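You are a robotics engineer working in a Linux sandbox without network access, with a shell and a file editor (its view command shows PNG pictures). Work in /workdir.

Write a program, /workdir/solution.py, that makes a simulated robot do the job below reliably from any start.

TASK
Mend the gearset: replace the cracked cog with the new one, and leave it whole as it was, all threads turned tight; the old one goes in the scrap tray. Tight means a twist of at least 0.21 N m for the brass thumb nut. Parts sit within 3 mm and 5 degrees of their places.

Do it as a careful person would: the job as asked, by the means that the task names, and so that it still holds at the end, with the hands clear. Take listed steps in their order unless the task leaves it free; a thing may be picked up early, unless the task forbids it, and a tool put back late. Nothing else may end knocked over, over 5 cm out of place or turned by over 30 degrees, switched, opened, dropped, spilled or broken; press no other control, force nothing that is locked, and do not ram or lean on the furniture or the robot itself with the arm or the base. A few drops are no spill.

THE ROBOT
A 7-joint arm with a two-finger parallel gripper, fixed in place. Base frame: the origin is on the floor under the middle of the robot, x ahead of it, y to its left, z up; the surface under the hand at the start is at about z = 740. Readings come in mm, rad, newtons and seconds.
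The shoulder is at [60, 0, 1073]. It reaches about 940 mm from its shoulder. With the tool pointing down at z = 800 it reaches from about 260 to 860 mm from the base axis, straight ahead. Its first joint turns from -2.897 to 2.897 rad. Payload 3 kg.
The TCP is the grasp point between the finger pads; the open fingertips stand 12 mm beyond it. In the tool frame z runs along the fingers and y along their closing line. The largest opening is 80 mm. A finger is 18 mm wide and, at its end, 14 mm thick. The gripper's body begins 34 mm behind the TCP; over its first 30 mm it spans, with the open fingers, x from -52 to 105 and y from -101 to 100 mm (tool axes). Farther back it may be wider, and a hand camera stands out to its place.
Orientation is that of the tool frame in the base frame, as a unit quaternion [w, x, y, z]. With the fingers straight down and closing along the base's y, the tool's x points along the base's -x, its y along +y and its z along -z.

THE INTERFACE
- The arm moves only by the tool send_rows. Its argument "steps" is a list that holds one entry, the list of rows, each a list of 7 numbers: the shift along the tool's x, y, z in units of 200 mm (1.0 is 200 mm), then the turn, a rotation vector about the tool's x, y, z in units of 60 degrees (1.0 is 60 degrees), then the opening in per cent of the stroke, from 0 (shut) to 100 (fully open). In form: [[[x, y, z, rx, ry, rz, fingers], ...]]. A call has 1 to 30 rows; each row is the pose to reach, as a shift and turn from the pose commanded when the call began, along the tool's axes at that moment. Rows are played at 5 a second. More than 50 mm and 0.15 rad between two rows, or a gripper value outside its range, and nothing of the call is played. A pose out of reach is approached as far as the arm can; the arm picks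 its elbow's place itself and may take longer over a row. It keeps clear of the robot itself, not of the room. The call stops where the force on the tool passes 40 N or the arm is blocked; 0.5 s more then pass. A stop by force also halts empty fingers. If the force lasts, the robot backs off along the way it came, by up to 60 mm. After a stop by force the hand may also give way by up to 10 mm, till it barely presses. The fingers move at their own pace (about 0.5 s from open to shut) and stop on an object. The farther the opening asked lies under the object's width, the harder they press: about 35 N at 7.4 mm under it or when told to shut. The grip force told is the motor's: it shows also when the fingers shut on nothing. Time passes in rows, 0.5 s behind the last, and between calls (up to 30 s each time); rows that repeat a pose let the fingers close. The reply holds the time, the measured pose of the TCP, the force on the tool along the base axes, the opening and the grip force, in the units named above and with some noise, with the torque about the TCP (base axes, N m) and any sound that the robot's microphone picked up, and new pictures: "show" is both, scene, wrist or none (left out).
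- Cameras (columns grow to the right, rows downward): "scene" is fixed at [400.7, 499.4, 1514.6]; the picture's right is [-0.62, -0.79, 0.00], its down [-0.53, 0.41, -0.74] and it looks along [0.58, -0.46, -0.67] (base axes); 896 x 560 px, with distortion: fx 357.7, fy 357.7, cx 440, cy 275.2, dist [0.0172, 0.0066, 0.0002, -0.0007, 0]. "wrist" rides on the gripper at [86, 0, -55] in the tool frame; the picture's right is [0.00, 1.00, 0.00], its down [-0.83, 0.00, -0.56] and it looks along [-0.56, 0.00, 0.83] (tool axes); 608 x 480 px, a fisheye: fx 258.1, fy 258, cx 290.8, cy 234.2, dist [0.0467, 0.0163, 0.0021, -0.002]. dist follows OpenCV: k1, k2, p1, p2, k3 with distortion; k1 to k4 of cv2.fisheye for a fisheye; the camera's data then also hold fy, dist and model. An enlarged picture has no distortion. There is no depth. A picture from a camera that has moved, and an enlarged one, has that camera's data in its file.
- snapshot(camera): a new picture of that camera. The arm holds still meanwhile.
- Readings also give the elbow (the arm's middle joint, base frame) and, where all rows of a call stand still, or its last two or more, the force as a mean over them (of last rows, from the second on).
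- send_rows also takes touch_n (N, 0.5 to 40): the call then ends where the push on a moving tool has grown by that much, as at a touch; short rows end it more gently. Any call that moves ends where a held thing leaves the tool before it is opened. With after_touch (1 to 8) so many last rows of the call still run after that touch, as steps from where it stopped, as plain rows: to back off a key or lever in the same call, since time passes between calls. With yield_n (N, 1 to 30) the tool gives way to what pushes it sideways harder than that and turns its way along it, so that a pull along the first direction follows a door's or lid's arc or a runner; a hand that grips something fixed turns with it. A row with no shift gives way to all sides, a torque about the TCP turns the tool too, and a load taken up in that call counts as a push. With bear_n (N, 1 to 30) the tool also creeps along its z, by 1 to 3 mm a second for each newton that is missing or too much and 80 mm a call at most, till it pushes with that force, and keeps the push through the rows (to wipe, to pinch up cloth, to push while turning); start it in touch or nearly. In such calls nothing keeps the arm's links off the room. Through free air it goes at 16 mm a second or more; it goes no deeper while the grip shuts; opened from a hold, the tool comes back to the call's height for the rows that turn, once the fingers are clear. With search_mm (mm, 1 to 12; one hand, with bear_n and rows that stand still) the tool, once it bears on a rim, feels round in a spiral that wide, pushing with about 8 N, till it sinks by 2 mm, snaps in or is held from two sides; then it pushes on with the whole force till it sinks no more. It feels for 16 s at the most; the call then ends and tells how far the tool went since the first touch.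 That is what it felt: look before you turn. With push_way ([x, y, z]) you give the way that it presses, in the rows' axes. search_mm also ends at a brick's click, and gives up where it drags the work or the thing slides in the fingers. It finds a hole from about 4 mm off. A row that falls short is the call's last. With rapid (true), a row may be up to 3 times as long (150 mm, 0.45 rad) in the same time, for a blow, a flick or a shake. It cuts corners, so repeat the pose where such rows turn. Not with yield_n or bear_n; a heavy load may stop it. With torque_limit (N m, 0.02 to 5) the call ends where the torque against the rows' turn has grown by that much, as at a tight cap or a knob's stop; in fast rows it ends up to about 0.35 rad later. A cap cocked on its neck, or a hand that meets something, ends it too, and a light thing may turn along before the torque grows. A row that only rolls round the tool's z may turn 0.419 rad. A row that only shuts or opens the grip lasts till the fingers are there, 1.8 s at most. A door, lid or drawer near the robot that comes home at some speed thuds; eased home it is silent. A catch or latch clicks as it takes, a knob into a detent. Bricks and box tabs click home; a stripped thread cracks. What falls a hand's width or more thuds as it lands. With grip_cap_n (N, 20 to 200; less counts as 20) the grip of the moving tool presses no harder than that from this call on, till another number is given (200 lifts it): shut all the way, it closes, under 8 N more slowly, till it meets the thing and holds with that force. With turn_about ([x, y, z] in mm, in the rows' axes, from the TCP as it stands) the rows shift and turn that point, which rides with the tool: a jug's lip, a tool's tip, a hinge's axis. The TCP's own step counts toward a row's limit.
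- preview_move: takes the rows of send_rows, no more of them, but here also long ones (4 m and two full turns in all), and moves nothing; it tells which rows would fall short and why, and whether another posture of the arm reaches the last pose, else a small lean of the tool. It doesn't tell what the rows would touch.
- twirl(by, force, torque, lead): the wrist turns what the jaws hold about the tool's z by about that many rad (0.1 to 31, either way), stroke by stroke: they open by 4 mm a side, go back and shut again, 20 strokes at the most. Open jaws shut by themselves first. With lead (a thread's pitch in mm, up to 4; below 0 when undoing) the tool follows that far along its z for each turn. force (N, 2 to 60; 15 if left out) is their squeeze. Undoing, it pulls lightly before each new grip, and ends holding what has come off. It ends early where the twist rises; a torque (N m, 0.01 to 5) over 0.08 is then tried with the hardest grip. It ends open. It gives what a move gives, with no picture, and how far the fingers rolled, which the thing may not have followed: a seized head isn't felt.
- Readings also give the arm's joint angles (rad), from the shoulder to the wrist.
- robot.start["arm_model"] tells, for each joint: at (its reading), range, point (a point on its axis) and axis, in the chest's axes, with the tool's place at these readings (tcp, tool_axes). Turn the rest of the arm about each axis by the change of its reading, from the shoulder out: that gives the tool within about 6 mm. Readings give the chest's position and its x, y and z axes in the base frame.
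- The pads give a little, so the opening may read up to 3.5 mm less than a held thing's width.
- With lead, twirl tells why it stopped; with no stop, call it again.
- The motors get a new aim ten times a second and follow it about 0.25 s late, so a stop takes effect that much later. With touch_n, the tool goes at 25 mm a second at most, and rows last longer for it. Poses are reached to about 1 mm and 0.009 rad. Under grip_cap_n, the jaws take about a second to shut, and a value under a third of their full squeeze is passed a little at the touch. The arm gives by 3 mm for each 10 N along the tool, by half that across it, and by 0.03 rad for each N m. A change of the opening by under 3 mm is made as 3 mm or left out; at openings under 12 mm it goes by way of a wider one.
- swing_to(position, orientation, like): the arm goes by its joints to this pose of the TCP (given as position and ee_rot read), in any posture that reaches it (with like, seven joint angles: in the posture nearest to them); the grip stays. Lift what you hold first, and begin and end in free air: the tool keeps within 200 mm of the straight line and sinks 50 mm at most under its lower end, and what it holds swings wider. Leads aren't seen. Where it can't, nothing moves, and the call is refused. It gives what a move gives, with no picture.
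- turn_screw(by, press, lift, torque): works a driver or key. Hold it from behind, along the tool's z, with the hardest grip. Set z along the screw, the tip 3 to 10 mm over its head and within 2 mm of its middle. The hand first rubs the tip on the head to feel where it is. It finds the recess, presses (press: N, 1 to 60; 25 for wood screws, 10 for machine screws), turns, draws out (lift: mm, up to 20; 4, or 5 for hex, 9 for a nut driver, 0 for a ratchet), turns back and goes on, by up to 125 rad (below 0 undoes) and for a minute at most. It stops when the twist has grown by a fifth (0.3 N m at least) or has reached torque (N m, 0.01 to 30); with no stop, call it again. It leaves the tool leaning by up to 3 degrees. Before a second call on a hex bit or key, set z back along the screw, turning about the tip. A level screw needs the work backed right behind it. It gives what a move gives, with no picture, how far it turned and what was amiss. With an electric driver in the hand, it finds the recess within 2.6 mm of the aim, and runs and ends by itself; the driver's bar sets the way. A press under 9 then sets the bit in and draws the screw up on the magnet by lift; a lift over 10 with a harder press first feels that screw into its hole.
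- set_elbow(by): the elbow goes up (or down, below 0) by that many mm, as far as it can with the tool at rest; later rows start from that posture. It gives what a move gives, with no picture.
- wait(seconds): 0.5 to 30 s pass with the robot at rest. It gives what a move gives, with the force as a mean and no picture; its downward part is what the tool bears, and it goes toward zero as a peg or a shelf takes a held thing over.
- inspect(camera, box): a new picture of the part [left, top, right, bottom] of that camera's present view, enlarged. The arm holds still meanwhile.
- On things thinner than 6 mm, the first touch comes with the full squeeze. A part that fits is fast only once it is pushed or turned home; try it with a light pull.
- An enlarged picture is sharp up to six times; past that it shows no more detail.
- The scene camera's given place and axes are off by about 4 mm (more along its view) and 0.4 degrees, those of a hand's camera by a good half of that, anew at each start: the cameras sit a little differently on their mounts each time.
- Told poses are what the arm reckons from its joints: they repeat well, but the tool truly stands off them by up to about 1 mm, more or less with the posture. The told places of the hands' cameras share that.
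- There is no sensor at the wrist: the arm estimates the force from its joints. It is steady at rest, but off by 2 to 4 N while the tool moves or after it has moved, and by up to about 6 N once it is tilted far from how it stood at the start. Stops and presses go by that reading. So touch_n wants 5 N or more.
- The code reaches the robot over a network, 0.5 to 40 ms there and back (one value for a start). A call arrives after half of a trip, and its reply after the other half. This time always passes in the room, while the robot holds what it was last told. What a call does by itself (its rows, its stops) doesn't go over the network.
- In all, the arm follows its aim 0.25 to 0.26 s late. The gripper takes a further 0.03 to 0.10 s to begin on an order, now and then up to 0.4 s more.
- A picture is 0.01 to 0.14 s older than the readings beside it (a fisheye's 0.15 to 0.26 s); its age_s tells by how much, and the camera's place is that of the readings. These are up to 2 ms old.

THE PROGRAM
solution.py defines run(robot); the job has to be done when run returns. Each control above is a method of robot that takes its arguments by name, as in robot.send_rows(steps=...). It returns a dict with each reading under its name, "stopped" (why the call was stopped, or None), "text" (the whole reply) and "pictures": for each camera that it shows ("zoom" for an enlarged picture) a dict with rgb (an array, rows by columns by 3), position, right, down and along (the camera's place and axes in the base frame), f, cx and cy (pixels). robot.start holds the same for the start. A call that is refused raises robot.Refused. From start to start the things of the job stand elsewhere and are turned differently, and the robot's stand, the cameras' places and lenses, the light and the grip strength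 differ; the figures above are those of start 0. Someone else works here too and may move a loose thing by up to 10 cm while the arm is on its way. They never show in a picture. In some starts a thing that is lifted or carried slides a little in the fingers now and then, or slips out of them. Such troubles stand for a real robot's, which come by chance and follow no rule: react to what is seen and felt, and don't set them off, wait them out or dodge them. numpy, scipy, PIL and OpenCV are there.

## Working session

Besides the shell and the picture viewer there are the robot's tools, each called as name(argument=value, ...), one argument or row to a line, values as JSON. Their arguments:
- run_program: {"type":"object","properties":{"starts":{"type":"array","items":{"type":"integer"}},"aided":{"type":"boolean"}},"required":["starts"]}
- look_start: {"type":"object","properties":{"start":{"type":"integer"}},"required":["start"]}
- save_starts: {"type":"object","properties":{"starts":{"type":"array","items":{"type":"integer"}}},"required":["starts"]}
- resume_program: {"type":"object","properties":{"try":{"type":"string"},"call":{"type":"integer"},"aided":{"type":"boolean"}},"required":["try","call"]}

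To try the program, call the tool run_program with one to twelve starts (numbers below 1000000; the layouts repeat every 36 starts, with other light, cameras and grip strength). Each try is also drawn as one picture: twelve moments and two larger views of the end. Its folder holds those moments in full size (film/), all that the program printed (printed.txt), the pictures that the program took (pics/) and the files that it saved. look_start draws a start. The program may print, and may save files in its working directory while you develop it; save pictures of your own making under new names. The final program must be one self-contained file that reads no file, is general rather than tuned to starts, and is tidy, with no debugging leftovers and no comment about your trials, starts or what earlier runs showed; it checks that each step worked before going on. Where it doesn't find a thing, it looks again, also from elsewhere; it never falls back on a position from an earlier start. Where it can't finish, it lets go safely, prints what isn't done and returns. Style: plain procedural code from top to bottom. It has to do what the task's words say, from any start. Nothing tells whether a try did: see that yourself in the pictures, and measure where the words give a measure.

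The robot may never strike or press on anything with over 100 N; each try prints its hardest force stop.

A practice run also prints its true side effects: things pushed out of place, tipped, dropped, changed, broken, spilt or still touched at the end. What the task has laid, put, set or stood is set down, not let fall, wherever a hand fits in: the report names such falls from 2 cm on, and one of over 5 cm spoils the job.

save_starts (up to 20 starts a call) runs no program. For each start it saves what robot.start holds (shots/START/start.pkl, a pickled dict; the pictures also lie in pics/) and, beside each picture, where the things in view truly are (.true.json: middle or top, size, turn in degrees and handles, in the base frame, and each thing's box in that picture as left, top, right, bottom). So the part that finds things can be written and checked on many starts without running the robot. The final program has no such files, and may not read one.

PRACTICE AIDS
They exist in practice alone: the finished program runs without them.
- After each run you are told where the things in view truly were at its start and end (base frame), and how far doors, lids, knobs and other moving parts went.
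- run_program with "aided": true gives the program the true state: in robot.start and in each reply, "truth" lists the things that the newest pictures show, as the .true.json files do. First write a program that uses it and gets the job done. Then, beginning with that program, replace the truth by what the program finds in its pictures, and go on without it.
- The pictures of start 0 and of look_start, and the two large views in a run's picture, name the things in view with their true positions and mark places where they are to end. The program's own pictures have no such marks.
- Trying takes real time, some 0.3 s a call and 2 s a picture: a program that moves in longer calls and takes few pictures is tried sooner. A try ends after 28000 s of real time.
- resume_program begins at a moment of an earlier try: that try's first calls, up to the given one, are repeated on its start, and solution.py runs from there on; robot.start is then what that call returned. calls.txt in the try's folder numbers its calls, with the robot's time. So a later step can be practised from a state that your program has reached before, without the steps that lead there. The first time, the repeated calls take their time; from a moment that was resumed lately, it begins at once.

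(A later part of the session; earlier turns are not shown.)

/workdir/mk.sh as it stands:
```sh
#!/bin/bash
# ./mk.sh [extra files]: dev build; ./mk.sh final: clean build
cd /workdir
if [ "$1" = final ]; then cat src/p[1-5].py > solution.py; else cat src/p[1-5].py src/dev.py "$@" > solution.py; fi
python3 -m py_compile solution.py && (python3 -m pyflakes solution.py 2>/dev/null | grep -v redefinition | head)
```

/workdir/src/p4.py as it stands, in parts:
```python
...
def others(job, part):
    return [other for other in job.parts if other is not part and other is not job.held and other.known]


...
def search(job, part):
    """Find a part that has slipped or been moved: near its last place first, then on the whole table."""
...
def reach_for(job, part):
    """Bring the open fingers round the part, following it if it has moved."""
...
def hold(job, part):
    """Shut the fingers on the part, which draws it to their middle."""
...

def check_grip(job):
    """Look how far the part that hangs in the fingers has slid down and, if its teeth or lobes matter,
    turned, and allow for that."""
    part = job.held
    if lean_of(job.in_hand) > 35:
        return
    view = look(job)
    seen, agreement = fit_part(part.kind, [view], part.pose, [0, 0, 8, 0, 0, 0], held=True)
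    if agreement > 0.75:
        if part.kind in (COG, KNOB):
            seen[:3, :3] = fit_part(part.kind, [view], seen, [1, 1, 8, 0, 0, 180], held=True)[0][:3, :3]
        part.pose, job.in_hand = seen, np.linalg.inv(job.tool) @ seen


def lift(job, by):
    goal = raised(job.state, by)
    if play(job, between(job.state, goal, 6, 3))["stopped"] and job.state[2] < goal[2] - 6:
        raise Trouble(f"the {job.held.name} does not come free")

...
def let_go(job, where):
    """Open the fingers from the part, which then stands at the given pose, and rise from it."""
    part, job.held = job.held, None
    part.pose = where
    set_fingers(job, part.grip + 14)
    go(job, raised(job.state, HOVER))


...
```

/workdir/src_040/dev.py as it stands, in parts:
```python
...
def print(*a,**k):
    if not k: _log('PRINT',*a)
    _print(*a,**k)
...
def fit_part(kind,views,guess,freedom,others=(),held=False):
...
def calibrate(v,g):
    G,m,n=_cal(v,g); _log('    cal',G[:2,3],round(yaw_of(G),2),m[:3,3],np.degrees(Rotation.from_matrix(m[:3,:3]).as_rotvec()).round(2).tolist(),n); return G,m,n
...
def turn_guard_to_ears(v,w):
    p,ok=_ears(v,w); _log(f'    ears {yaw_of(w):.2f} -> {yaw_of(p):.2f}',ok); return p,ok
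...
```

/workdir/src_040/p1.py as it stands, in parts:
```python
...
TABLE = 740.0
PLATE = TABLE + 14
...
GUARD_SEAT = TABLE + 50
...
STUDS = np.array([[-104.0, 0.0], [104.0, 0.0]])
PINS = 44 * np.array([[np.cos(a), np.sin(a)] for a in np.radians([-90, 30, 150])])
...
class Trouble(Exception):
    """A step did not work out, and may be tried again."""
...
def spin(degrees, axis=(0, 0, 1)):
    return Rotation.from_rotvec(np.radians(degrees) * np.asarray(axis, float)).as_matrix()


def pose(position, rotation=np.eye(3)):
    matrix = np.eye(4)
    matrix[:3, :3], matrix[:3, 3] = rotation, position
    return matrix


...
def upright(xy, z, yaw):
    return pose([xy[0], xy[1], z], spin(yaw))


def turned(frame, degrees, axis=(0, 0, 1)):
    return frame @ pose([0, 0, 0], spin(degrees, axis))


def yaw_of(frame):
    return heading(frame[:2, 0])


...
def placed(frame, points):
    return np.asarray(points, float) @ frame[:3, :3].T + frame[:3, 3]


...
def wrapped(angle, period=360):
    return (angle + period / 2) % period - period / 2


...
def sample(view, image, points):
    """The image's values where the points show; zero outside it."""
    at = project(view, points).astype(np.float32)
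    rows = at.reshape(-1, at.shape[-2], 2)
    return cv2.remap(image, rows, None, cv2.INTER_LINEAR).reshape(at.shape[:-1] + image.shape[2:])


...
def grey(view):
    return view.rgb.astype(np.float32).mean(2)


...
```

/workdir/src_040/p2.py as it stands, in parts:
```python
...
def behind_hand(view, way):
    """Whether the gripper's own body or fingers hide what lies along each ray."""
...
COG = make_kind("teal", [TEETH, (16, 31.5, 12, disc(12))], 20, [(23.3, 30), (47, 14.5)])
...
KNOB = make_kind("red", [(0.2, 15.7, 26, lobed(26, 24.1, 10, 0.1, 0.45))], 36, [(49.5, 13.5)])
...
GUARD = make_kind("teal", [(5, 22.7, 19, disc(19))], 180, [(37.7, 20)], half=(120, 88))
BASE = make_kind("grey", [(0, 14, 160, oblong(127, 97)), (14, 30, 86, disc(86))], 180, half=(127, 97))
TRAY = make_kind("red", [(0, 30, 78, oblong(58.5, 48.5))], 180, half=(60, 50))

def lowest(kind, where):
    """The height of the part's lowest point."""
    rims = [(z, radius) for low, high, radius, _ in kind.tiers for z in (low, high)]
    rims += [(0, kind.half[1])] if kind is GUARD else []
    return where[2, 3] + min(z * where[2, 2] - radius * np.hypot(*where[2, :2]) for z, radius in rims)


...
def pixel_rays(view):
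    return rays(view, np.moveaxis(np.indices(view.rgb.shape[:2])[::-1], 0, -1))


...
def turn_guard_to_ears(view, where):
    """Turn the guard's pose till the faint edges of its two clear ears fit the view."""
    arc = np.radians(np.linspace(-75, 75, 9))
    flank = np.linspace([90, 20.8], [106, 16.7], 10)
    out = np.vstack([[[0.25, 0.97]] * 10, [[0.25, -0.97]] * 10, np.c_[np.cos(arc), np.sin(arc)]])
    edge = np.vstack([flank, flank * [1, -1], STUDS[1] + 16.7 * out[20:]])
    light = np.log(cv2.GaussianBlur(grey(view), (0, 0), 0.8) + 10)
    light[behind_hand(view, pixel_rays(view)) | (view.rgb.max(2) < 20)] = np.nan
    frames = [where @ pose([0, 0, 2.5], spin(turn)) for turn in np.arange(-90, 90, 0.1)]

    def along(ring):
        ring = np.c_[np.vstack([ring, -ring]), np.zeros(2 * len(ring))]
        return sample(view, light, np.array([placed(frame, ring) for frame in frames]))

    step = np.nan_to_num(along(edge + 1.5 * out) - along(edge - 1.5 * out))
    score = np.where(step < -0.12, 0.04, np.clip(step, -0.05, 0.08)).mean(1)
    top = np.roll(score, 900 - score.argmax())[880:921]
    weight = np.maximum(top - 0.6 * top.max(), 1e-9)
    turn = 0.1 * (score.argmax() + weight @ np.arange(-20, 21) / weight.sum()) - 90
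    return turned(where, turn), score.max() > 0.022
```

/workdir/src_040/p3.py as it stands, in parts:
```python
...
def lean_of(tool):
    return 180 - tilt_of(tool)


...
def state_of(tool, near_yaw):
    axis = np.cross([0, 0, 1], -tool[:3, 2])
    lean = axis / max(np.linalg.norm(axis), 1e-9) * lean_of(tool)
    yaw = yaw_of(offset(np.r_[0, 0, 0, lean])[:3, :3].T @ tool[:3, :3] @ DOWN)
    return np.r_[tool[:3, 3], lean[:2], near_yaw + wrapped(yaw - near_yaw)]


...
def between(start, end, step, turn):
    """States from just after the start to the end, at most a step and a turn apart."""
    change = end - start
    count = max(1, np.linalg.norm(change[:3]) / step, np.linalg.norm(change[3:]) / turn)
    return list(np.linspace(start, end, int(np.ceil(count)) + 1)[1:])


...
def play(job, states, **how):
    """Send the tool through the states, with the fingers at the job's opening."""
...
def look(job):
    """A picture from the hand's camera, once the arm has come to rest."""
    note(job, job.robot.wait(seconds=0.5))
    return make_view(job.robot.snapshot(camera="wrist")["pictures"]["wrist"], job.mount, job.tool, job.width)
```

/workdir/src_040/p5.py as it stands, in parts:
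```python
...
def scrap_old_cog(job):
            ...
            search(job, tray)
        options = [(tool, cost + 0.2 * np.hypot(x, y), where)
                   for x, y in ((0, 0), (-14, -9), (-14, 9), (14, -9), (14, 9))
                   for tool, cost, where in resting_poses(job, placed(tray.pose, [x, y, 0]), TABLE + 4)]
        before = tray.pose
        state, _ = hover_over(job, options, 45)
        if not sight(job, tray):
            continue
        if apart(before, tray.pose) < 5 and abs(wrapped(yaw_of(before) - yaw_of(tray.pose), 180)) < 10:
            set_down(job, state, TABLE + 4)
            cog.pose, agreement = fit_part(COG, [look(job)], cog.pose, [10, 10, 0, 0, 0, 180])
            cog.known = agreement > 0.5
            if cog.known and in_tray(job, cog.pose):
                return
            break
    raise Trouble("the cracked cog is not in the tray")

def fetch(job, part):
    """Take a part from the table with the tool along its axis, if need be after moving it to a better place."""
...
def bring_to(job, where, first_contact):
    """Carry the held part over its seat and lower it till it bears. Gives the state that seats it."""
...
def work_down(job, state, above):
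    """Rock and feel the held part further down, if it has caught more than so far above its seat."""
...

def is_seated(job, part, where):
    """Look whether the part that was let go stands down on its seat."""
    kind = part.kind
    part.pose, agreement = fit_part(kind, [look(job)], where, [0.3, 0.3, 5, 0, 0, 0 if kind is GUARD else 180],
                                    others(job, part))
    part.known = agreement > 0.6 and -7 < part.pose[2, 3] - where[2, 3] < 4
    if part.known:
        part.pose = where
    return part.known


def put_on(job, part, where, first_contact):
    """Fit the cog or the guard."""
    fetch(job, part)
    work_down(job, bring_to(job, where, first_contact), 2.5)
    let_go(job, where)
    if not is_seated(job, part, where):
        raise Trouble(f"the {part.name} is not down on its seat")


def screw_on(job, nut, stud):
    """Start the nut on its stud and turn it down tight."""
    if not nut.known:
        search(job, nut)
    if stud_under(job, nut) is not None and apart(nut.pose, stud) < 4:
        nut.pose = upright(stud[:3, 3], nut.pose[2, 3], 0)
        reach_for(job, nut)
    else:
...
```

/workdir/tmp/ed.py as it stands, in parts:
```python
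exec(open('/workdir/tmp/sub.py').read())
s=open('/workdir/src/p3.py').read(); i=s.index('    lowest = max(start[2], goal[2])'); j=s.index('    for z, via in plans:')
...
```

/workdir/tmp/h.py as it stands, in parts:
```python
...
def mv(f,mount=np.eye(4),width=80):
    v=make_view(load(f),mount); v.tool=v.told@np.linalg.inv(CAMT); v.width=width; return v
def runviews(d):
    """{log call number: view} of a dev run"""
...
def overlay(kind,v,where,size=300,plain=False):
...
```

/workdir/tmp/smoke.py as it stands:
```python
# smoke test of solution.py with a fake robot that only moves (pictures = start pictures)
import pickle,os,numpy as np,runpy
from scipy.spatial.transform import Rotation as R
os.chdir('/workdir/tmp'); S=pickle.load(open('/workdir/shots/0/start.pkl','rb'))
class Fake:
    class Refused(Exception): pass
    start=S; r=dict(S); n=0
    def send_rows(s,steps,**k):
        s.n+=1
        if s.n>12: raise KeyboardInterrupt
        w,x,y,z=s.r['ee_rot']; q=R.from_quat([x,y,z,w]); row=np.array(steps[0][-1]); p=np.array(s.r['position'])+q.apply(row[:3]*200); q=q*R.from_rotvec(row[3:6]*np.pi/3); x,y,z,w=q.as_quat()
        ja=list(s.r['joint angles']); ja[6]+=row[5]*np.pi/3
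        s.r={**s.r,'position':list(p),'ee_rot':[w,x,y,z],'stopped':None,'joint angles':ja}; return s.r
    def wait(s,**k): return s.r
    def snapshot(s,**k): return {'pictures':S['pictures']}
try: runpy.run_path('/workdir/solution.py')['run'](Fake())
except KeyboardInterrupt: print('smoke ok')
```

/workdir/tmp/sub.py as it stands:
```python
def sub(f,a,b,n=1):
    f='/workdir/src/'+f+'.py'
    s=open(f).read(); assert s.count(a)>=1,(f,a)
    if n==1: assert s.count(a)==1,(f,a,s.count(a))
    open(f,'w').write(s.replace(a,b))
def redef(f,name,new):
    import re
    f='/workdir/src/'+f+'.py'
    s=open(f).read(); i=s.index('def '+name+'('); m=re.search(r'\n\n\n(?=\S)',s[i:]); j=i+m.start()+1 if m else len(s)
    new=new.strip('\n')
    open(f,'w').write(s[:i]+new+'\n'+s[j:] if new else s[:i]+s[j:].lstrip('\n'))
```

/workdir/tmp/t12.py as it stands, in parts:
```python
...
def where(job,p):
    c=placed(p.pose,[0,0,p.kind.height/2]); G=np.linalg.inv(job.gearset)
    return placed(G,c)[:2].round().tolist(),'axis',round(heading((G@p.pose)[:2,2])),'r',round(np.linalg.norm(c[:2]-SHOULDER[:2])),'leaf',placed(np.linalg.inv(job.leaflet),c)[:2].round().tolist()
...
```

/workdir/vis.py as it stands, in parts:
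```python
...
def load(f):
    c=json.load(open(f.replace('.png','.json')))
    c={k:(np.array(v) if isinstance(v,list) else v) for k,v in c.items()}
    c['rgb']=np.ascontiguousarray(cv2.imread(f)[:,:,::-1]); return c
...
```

View /workdir/tmp/m370b.png

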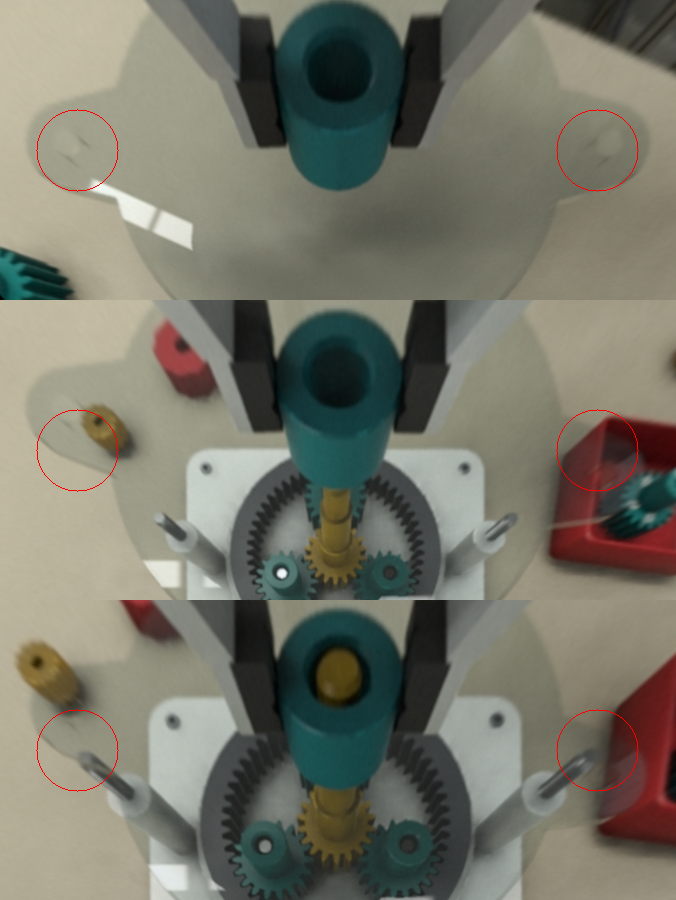

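```bash
cd /workdir && cat > tmp/t26.py <<'EOF'
exec(open('/workdir/tmp/h.py').read())
import os
w=lambda a:(a+90)%180-90
D=[d for d in pickle.load(open('/workdir/tmp/heldguard.pkl','rb')) if abs(d[3])<8]
def ears(view,where,z,span=20,gap=1.5,lo=-0.05,hi=0.08,holes=False):
    arc = np.radians(np.linspace(-75, 75, 9))
    flank = np.linspace([90, 20.8], [106, 16.7], 10)
    out = np.vstack([[[0.25, 0.97]] * 10, [[0.25, -0.97]] * 10, np.c_[np.cos(arc), np.sin(arc)]])
    edge = np.vstack([flank, flank * [1, -1], STUDS[1] + 16.7 * out[20:]])
    light=view.light
    T=np.arange(-span,span,0.1)
    frames = [where @ pose([0, 0, z], spin(turn)) for turn in T]
    def along(ring):
        ring = np.c_[np.vstack([ring, -ring]), np.zeros(2 * len(ring))]
        return sample(view, light, np.array([placed(frame, ring) for frame in frames]))
    step = np.nan_to_num(along(edge + gap * out) - along(edge - gap * out))
    score = np.where(step < -0.12, 0.04, np.clip(step, lo, hi)).mean(1)
    i=score.argmax(); a,b=max(0,i-20),i+21
    top=score[a:b]; weight = np.maximum(top - 0.6 * top.max(), 1e-9)
    return weight@T[a:b]/weight.sum(),score.max()
VS=[]
for name,a,g,e0,over in D:
    v=mv(*a); light = np.log(cv2.GaussianBlur(grey(v), (0, 0), 0.8) + 10)
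    light[behind_hand(v, pixel_rays(v)) | (v.rgb.max(2) < 20)] = np.nan; v.light=light; VS.append(v)
if __name__=='__main__':
  for z in (2.5,4,5,6,7):
    for gap in (1.5,2.2):
        r=np.array([(w(d[3]+t),s,d[4]) for d,v in zip(D,VS) for t,s in [ears(v,d[2],z,gap=gap)]])
        print(z,gap,*[f"{'over' if o else 'table'} n{len(x)} <1.2:{np.sum(np.abs(x[:,0])<1.2)} <2:{np.sum(np.abs(x[:,0])<2)} max{np.abs(x[:,0]).max():.1f} score{np.median(x[:,1]):.3f}/{x[:,1].min():.3f} |" for o in(1,0) for x in [r[r[:,2]==o]]])
EOF
timeout 570 python3 tmp/t26.py
```

```text
2.5 1.5 over n57 <1.2:34 <2:41 max18.4 score0.036/0.028 | table n53 <1.2:44 <2:51 max2.5 score0.038/0.025 |
2.5 2.2 over n57 <1.2:35 <2:43 max5.0 score0.045/0.033 | table n53 <1.2:47 <2:51 max2.5 score0.048/0.031 |
4 1.5 over n57 <1.2:55 <2:57 max1.2 score0.055/0.038 | table n53 <1.2:50 <2:52 max2.5 score0.060/0.033 |
4 2.2 over n57 <1.2:56 <2:57 max1.3 score0.068/0.047 | table n53 <1.2:50 <2:51 max2.4 score0.072/0.040 |
5 1.5 over n57 <1.2:55 <2:57 max1.5 score0.064/0.046 | table n53 <1.2:50 <2:51 max2.9 score0.063/0.026 |
5 2.2 over n57 <1.2:57 <2:57 max1.2 score0.074/0.059 | table n53 <1.2:51 <2:51 max4.0 score0.073/0.033 |
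6 1.5 over n57 <1.2:41 <2:55 max2.4 score0.050/0.038 | table n53 <1.2:30 <2:46 max3.8 score0.044/0.022 |
6 2.2 over n57 <1.2:48 <2:55 max2.6 score0.062/0.046 | table n53 <1.2:38 <2:47 max4.0 score0.055/0.027 |
7 1.5 over n57 <1.2:6 <2:33 max18.8 score0.040/0.032 | table n53 <1.2:7 <2:23 max3.6 score0.036/0.017 |
7 2.2 over n57 <1.2:17 <2:38 max18.8 score0.047/0.039 | table n53 <1.2:11 <2:25 max3.5 score0.044/0.020 |
```

```bash
cd /workdir && cat > tmp/t27.py <<'EOF'
__name__='x'
exec(open('/workdir/tmp/t26.py').read())
def lit(v):
    light = np.log(cv2.GaussianBlur(grey(v), (0, 0), 0.8) + 10)
    light[behind_hand(v, pixel_rays(v)) | (v.rgb.max(2) < 20)] = np.nan; v.light=light; return v
S={'held':[(v,d[2],d[3],d[0]) for v,d in zip(VS,D) if d[4]],'table':[],'seat':[]}
for d in sorted(glob.glob('/workdir/runs/02[34]_*')+glob.glob('/workdir/runs/03[0-39]_*')):
    if not os.path.exists(d+'/log.txt'): continue
    L=open(d+'/log.txt').read().split('\n'); V,idx=runviews(d.split('/')[-1])
    for k,l in enumerate(L):
        if 'fit GUARD x1' not in l or 'dyaw' not in l or not L[k-1].endswith('snapshot') or not l.endswith('tilt0'): continue
        n=int(L[k-1].split()[0][1:]); a=float(re.search(r' a=(\S+)',l).group(1))
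        if n not in idx or a<0.8: continue
        p=np.array(re.search(r'x1 \[([^\]]*)\]',l).group(1).split(),float)
        if np.linalg.norm(p[:2]-V(n).tool[:2,3])>15: continue
        yaw=float(re.search(r' yaw(\S+)',l).group(1)); e0=w(float(re.search(r'dyaw(\S+)',l).group(1)))
        S['table' if p[2]<745 else 'seat'].append((lit(V(n)),upright(p,740 if p[2]<745 else 790,yaw),e0,d[-12:]))
P='/workdir/runs/041_start370/pics/%s_wrist.png'
G,mount,n=calibrate([mv(P%n) for n in('025','029','032','036')],upright((453,658),0,-45))
v1=lit(mv(P%'165',mount,38)); g1=upright(v1.tool[:2,3],v1.tool[2,3]-26,-45); v2=lit(mv(P%'178',mount,52)); g2=upright(G[:2,3],790,-45)
for z,gap in ((2.5,1.5),(4.5,1.5),(4.5,2),(5,2.2)):
    o=[]
    for k,s in S.items():
        x=np.array([(w(e0+t),sc) for v,g,e0,_ in s for t,sc in [ears(v,g,z,span=90,gap=gap)]])
        o.append(f"{k} n{len(x)} <1.2:{np.sum(np.abs(x[:,0])<1.2)} max{np.abs(x[:,0]).max():.1f} sc{np.median(x[:,1]):.3f}/{x[:,1].min():.3f} |")
    print(z,gap,*o,'370:',np.round(ears(v1,g1,z,90,gap),3),np.round(ears(v2,g2,z,90,gap),3))
pickle.dump({k:[(v.picture,v.pose,v.tool,v.width,g,e0,nm) for v,g,e0,nm in s] for k,s in S.items()},open('/workdir/tmp/guardviews.pkl','wb'))
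EOF
timeout 570 python3 tmp/t27.py
```

```text
2.5 1.5 held n57 <1.2:34 max33.3 sc0.036/0.028 | table n125 <1.2:125 max0.7 sc0.069/0.039 | seat n57 <1.2:57 max0.5 sc0.059/0.041 | 370: [5.5  0.04] [15.01  0.05]
4.5 1.5 held n57 <1.2:56 max1.2 sc0.063/0.044 | table n125 <1.2:125 max1.0 sc0.065/0.039 | seat n57 <1.2:57 max1.2 sc0.051/0.037 | 370: [6.43 0.06] [14.95  0.05]
4.5 2 held n57 <1.2:55 max1.2 sc0.071/0.054 | table n125 <1.2:125 max1.1 sc0.074/0.039 | seat n57 <1.2:56 max1.4 sc0.057/0.042 | 370: [6.44 0.06] [15.03  0.06]
5 2.2 held n57 <1.2:57 max1.2 sc0.074/0.059 | table n125 <1.2:124 max1.3 sc0.071/0.039 | seat n57 <1.2:55 max1.6 sc0.053/0.041 | 370: [6.23 0.07] [15.16  0.06]
```

```bash
cd /workdir && cat > tmp/e.py <<'EOF'
exec(open('/workdir/tmp/sub.py').read())
sub('p2','frames = [where @ pose([0, 0, 2.5], spin(turn))','frames = [where @ pose([0, 0, 4.3], spin(turn))')
redef('p4','check_grip','''
def check_grip(job):
    """Look how far the part that hangs in the fingers has slid down and turned, and allow for that."""
    part = job.held
    if lean_of(job.in_hand) > 35:
        return
    view = look(job)
    seen, agreement = fit_part(part.kind, [view], part.pose, [0, 0, 8, 0, 0, 0], held=True)
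    if agreement <= 0.75:
        return
    if part.kind in (COG, KNOB):
        seen[:3, :3] = fit_part(part.kind, [view], seen, [1, 1, 8, 0, 0, 180], held=True)[0][:3, :3]
    elif part.kind is GUARD:
        by_ears, ears_seen = turn_guard_to_ears(view, seen)
        if ears_seen and turn_between(GUARD, seen, by_ears) > 1.5:
            seen = by_ears
    part.pose, job.in_hand = seen, np.linalg.inv(job.tool) @ seen
''')
sub('p2','''def lowest(kind, where):''','''def turn_between(kind, where, other):
    """How far an upright part has to turn from one pose to look as it does in the other."""
    return abs(wrapped(yaw_of(other) - yaw_of(where), kind.period))


def lowest(kind, where):''')
sub('p5','abs(wrapped(yaw_of(before) - yaw_of(tray.pose), 180)) < 10','turn_between(TRAY, before, tray.pose) < 10')
redef('p5','is_seated','''
def is_seated(job, part, where):
    """Look whether the part that was let go stands down on its seat, the guard with its ears on the studs."""
    kind, view = part.kind, look(job)
    part.pose, agreement = fit_part(kind, [view], where, [0.3, 0.3, 5, 0, 0, 0 if kind is GUARD else 180],
                                    others(job, part))
    part.known = agreement > 0.6 and -7 < part.pose[2, 3] - where[2, 3] < 4
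    if kind is GUARD:
        by_ears, ears_seen = turn_guard_to_ears(view, where)
        part.known = part.known and ears_seen and turn_between(GUARD, where, by_ears) < 5
    if part.known:
        part.pose = where
    return part.known
''')
EOF
python3 tmp/e.py
cat > tmp/t28.py <<'EOF'
exec(open('/workdir/tmp/h.py').read())
def snaps(d):
    C=[l.split() for l in open(f'/workdir/runs/{d}/calls.txt')]; fs=sorted(glob.glob(f'/workdir/runs/{d}/pics/*_wrist.png'))[1:]
    return [(int(c[0]),f) for c,f in zip([c for c in C if c[3]=='snapshot'],fs)]
for d,G0 in (('041_start361',upright((685,145),0,-90)),('041_start346',upright((635,245),0,-90))):
    S=snaps(d); close=[mv(f) for n,f in S[5:9]]; G,mount,n=calibrate(close,G0)
    P=[G@pose([*p,PLATE]) for p in PINS]; mk=lambda k,p:SimpleNamespace(kind=k,pose=p)
    O=[mk(COG,p) for p in P]+[mk(GUARD,G@pose([0,0,GUARD_SEAT])),mk(BASE,G@pose([0,0,TABLE]))]
    print(d,n,'survey phases',[(round(wrapped(yaw_of(f[0])-yaw_of(G),20),1),round(f[1],2)) for i in range(3) for f in [fit_part(COG,close,P[i],[1,1,0,0,0,180],O[:i]+O[i+1:])]])
    for n,f in S[9:]:
        v=mv(f,mount,40); s=state_of(v.tool,0)
        if np.linalg.norm(s[:2]-G[:2,3])<130:
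            r=[fit_part(COG,[v],P[i],[1,1,0,0,0,180],O[:i]+O[i+1:3]) for i in range(3)]
            print(' ',n,f[-13:-10],s[[0,1,2,5]].round(),[(round(wrapped(yaw_of(p)-yaw_of(G),20),1),round(a,2)) for p,a in r])
EOF
timeout 500 python3 tmp/t28.py | sed 's/np.float64//g'
```

```text
041_start361 19 survey phases [((0.2), (0.69)), ((-0.4), (0.82)), ((3.2), (0.78))]
  99 118 [ 600.  126.  875. -167.] [((-0.1), (0.67)), ((-0.2), (0.92)), ((0.6), (0.94))]
  156 179 [639. 145. 829. 170.] [((-1.8), (0.35)), ((-0.3), (0.89)), ((0.3), (0.87))]
  164 187 [640. 146. 833. 176.] [((5.6), (0.81)), ((0.4), (0.9)), ((0.9), (0.89))]
  174 198 [683. 145. 867. 180.] [((6.2), (0.67)), ((3.2), (0.72)), ((1.2), (0.7))]
  180 204 [684. 145. 859. 180.] [((-4.8), (0.66)), ((1.5), (0.81)), ((0.6), (0.58))]
  208 234 [683. 250. 835. 150.] [((-2.7), (0.77)), ((-1.2), (0.77)), ((0.7), (0.65))]
  230 258 [684. 250. 860. 112.] [((3.9), (0.86)), ((-5.6), (0.32)), ((1.5), (0.78))]
  240 268 [685.  42. 835. 110.] [((-0.0), (0.87)), ((0.8), (0.39)), ((0.0), (0.0))]
  262 292 [684.  42. 859.  94.] [((-4.1), (0.09)), ((-2.1), (0.43)), ((-2.4), (0.73))]
  272 302 [684. 146. 860.  18.] [((5.2), (0.87)), ((-3.8), (0.77)), ((4.1), (0.76))]
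  280 310 [686. 145. 876.  18.] [((4.8), (0.88)), ((-3.9), (0.85)), ((6.6), (0.76))]
041_start346 19 survey phases [((-0.0), (0.81)), ((-0.5), (0.95)), ((1.6), (0.85))]
  101 120 [ 556.  210.  876. -157.] [((0.0), (0.79)), ((0.2), (0.94)), ((0.6), (0.94))]
  127 148 [591. 244. 831. 160.] [((-5.2), (0.47)), ((1.0), (0.96)), ((2.9), (0.93))]
  133 154 [590. 244. 834. 159.] [((1.4), (0.95)), ((0.9), (0.96)), ((2.8), (0.92))]
  143 165 [634. 244. 868. 180.] [((9.7), (0.74)), ((2.1), (0.82)), ((2.0), (0.89))]
  149 171 [634. 244. 859. 180.] [((-8.2), (0.66)), ((2.5), (0.85)), ((2.3), (0.78))]
  159 181 [635. 348. 835. 150.] [((-4.5), (0.77)), ((1.3), (0.86)), ((3.5), (0.77))]
  181 205 [636. 349. 859. 121.] [((1.3), (0.88)), ((-2.4), (0.1)), ((2.7), (0.88))]
  191 215 [635. 140. 835. 120.] [((-1.3), (0.68)), ((1.1), (0.61)), ((0.0), 0.0)]
  213 239 [635. 141. 859. 104.] [((-2.0), (0.71)), ((-4.1), (0.8)), ((-1.6), (0.59))]
  223 249 [634. 243. 860.  54.] [((3.3), (0.85)), ((0.1), (0.85)), ((-8.3), (0.69))]
  233 260 [636. 244. 877.  54.] [((2.4), (0.86)), ((1.3), (0.86)), ((0.0), (0.0))]
```

```bash
cd /workdir && cat > tmp/t29.py <<'EOF'
exec(open('/workdir/tmp/t28.py').read().split("for d,G0")[0])
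d='041_start361'; S=snaps(d); G,mount,n=calibrate([mv(f) for n,f in S[5:9]],upright((685,145),0,-90))
P=[G@pose([*p,PLATE]) for p in PINS]; mk=lambda k,p:SimpleNamespace(kind=k,pose=p); O=[mk(COG,p) for p in P[1:]]
ims=[]
for n,f in S:
    if 120<n<160: print(n,f[-13:-10],state_of(mv(f,mount).tool,180).round(1))
v=mv(dict(S)[156],mount,23)
g=upright(v.tool[:2,3],v.tool[2,3]-30,yaw_of(G)); g,a=fit_part(COG,[v],g,[0,0,8,0,0,0],held=True); print('hang',v.tool[2,3]-g[2,3],a)
for t in (0,6):
    s,a=fit_part(COG,[v],turned(g,t),[1,1,8,0,0,180],held=True); print(wrapped(yaw_of(s)-yaw_of(G),20),a,s[:3,3]-g[:3,3])
ims=[overlay(COG,v,g,420,True),overlay(COG,v,g,420),overlay(COG,v,s,420)]
cv2.imwrite('/workdir/tmp/m361.png',np.hstack(ims)[...,::-1])
EOF
timeout 500 python3 tmp/t29.py
```

```text
125 146 [588.  473.5 804.    2.4  -3.2  41.6]
131 152 [588.3 472.7 823.1   3.   -2.9  45.8]
134 155 [588.4 475.5 909.1   0.   -0.  101.6]
137 159 [589.1 473.4 909.1   0.   -0.  341.9]
140 162 [560.1 482.2 817.4  -0.   -0.  341.9]
143 165 [593.7 444.2 817.9   0.    0.  101.8]
146 168 [609.7 493.1 817.7  -0.    0.  221.7]
149 172 [586.8 472.9 819.   -0.   -0.  211.3]
156 179 [638.8 145.2 828.6   0.    0.  170. ]
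hang 31.282508283105017 0.8655992236778263
-7.912574497428935 0.8724731719490891 [-1.35  0.33 -0.59]
-2.3456490428270342 0.8728897715988083 [-0.94  0.08 -0.38]
```

View /workdir/tmp/m361.png

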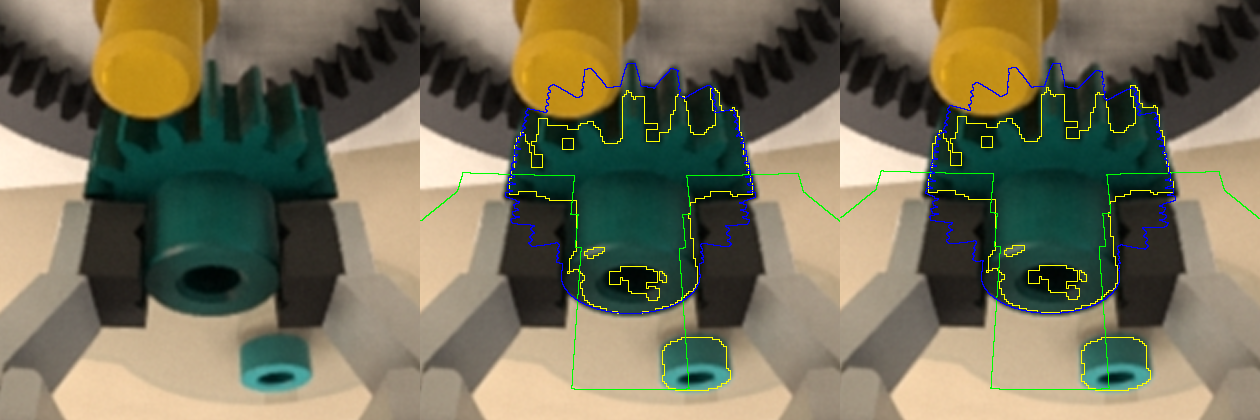

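```bash
cd /workdir && cat > tmp/t30.py <<'EOF'
exec(open('/workdir/tmp/h.py').read())
import os
w=lambda a:(a+10)%20-10
H=[];Sx=[]
for d in sorted(glob.glob('/workdir/runs/02[34]_*')+glob.glob('/workdir/runs/03[0-49]_*')):
    if not os.path.exists(d+'/log.txt'): continue
    L=open(d+'/log.txt').read().split('\n'); V,idx=runviews(d.split('/')[-1])
    for k,l in enumerate(L):
        if 'dyaw' not in l or not L[k-1].endswith('snapshot'): continue
        n=int(L[k-1].split()[0][1:])
        if 'fit COG x1' in l and 'put_on>let_go' in ''.join(L[k-3:k-1]):
            Sx.append((w(float(re.search(r'dyaw(\S+)',l).group(1))-10),float(re.search(r' a=(\S+)',l).group(1))))
        if 'fit COG/held' in l and n in idx and 'bring_to' in ''.join(L[k+1:k+3]):
            v=V(n); p=np.array(re.search(r'x1 \[([^\]]*)\]',l).group(1).split(),float)
            if float(re.search(r'tilt(\d+)/',l).group(1))<177: continue
            yaw=float(re.search(r' yaw(\S+)',l).group(1)); e0=w(float(re.search(r'dyaw(\S+)',l).group(1))-10)
            g=v.tool@pose(p,spin(yaw)@spin(180,(1,0,0))); s,a=fit_part(COG,[v],g,[1,1,8,0,0,180],held=True)
            H.append((a,e0,w(e0+yaw_of(s)-yaw_of(g))))
H=np.array(sorted(H)); print('held',len(H)); print(H[:14].round(2).tolist()); print('rest max',np.abs(H[14:,2]).max(),'prior std',H[:,1].std(),'prior max',np.abs(H[:,1]).max())
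Sx=np.array(Sx); print('seat',len(Sx),'std',Sx[:,0].std(),'max',np.abs(Sx[:,0]).max(),'least a',np.sort(Sx[:,1])[:6],Sx[np.argsort(-np.abs(Sx[:,0]))[:5]].round(2).tolist())
EOF
timeout 570 python3 tmp/t30.py
```

```text
held 59
[[0.91, -2.1, -1.02], [0.92, 0.2, -0.1], [0.92, -3.1, 0.97], [0.92, 0.6, 1.9], [0.93, 2.2, -1.92], [0.93, -3.0, 1.38], [0.93, -2.2, 0.77], [0.93, -1.9, -1.47], [0.93, 1.6, -0.47], [0.93, -3.6, 0.74], [0.93, -2.1, -0.73], [0.94, 2.0, -0.81], [0.94, -2.3, -0.87], [0.95, 1.8, -0.97]]
rest max 1.5151421738300002 prior std 1.8407279076784517 prior max 4.1
seat 58 std 0.5360932355419316 max 1.4000000000000004 least a [0.87 0.89 0.89 0.9  0.9  0.91] [[-1.4, 0.89], [-1.2, 0.98], [1.1, 0.98], [-1.1, 0.98], [-1.0, 0.98]]
```

```bash
cd /workdir && cat > tmp/e.py <<'EOF'
exec(open('/workdir/tmp/sub.py').read())
sub('p4','''        seen[:3, :3] = fit_part(part.kind, [view], seen, [1, 1, 8, 0, 0, 180], held=True)[0][:3, :3]
''','''        by_rim, agreement = fit_part(part.kind, [view], seen, [1, 1, 8, 0, 0, 180], held=True)
        if agreement > 0.9:
            seen[:3, :3] = by_rim[:3, :3]
''')
sub('p4','turn_between(GUARD, seen, by_ears) > 1.5','abs(turn_between(GUARD, seen, by_ears)) > 1.5')
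sub('p2','return abs(wrapped(yaw_of(other) - yaw_of(where), kind.period))','return wrapped(yaw_of(other) - yaw_of(where), kind.period)')
sub('p5','turn_between(TRAY, before, tray.pose) < 10','abs(turn_between(TRAY, before, tray.pose)) < 10')
sub('p5','turn_between(GUARD, where, by_ears) < 5','abs(turn_between(GUARD, where, by_ears)) < 4')
sub('p5','''        part.pose = where
    return part.known''','''        part.pose = upright(where[:2, 3], where[2, 3], yaw_of(part.pose))
    return part.known''')
redef('p5','put_on','''
def put_on(job, part, where, first_contact):
    """Fit the cog or the guard, and turn it to its place if it then stands askew."""
    fetch(job, part)
    work_down(job, bring_to(job, where, first_contact), 2.5)
    for last in (False, False, True):
        let_go(job, where)
        if not is_seated(job, part, where):
            raise Trouble(f"the {part.name} is not down on its seat")
        askew = turn_between(part.kind, part.pose, where)
        if last or abs(askew) < 3:
            return
        reach_for(job, part)
        hold(job, part)
        play(job, between(job.state, job.state + [0, 0, 0, 0, 0, askew], 1, 2))
''')
EOF
python3 tmp/e.py
cat > tmp/x8.py <<'EOF'

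# inject turn errors for the new cog and the guard; stop before the nuts
_rng=np.random.default_rng(); _done=set()
_cg=check_grip
def check_grip(job):
    p=job.held; st=[f.name for f in _tb.extract_stack()]
    if p is job.guard and 'bring_to' in st and 'g' not in _done:
        _done.add('g'); blind=_rng.random()<0.5
        e=_rng.choice([-1,1])*(_rng.uniform(6,16) if blind else _rng.uniform(2,12)); print(f'INJECT guard {e:.1f} blind={blind}')
        if blind: _cg(job)
        job.in_hand=turned(job.in_hand,e); p.pose=job.tool@job.in_hand
        if blind: _done.add('blind'); return
    _cg(job)
    if p is job.new_cog and 'bring_to' in st and 'c' not in _done:
        _done.add('c'); e=_rng.choice([-1,1])*_rng.uniform(4,8); print(f'INJECT cog {e:.1f}')
        job.in_hand=turned(job.in_hand,e); p.pose=job.tool@job.in_hand
def screw_on(job,*a): pass
def press_on_knob(job): pass
EOF
./mk.sh tmp/x8.py && python3 tmp/smoke.py
```

```text
smoke ok
```

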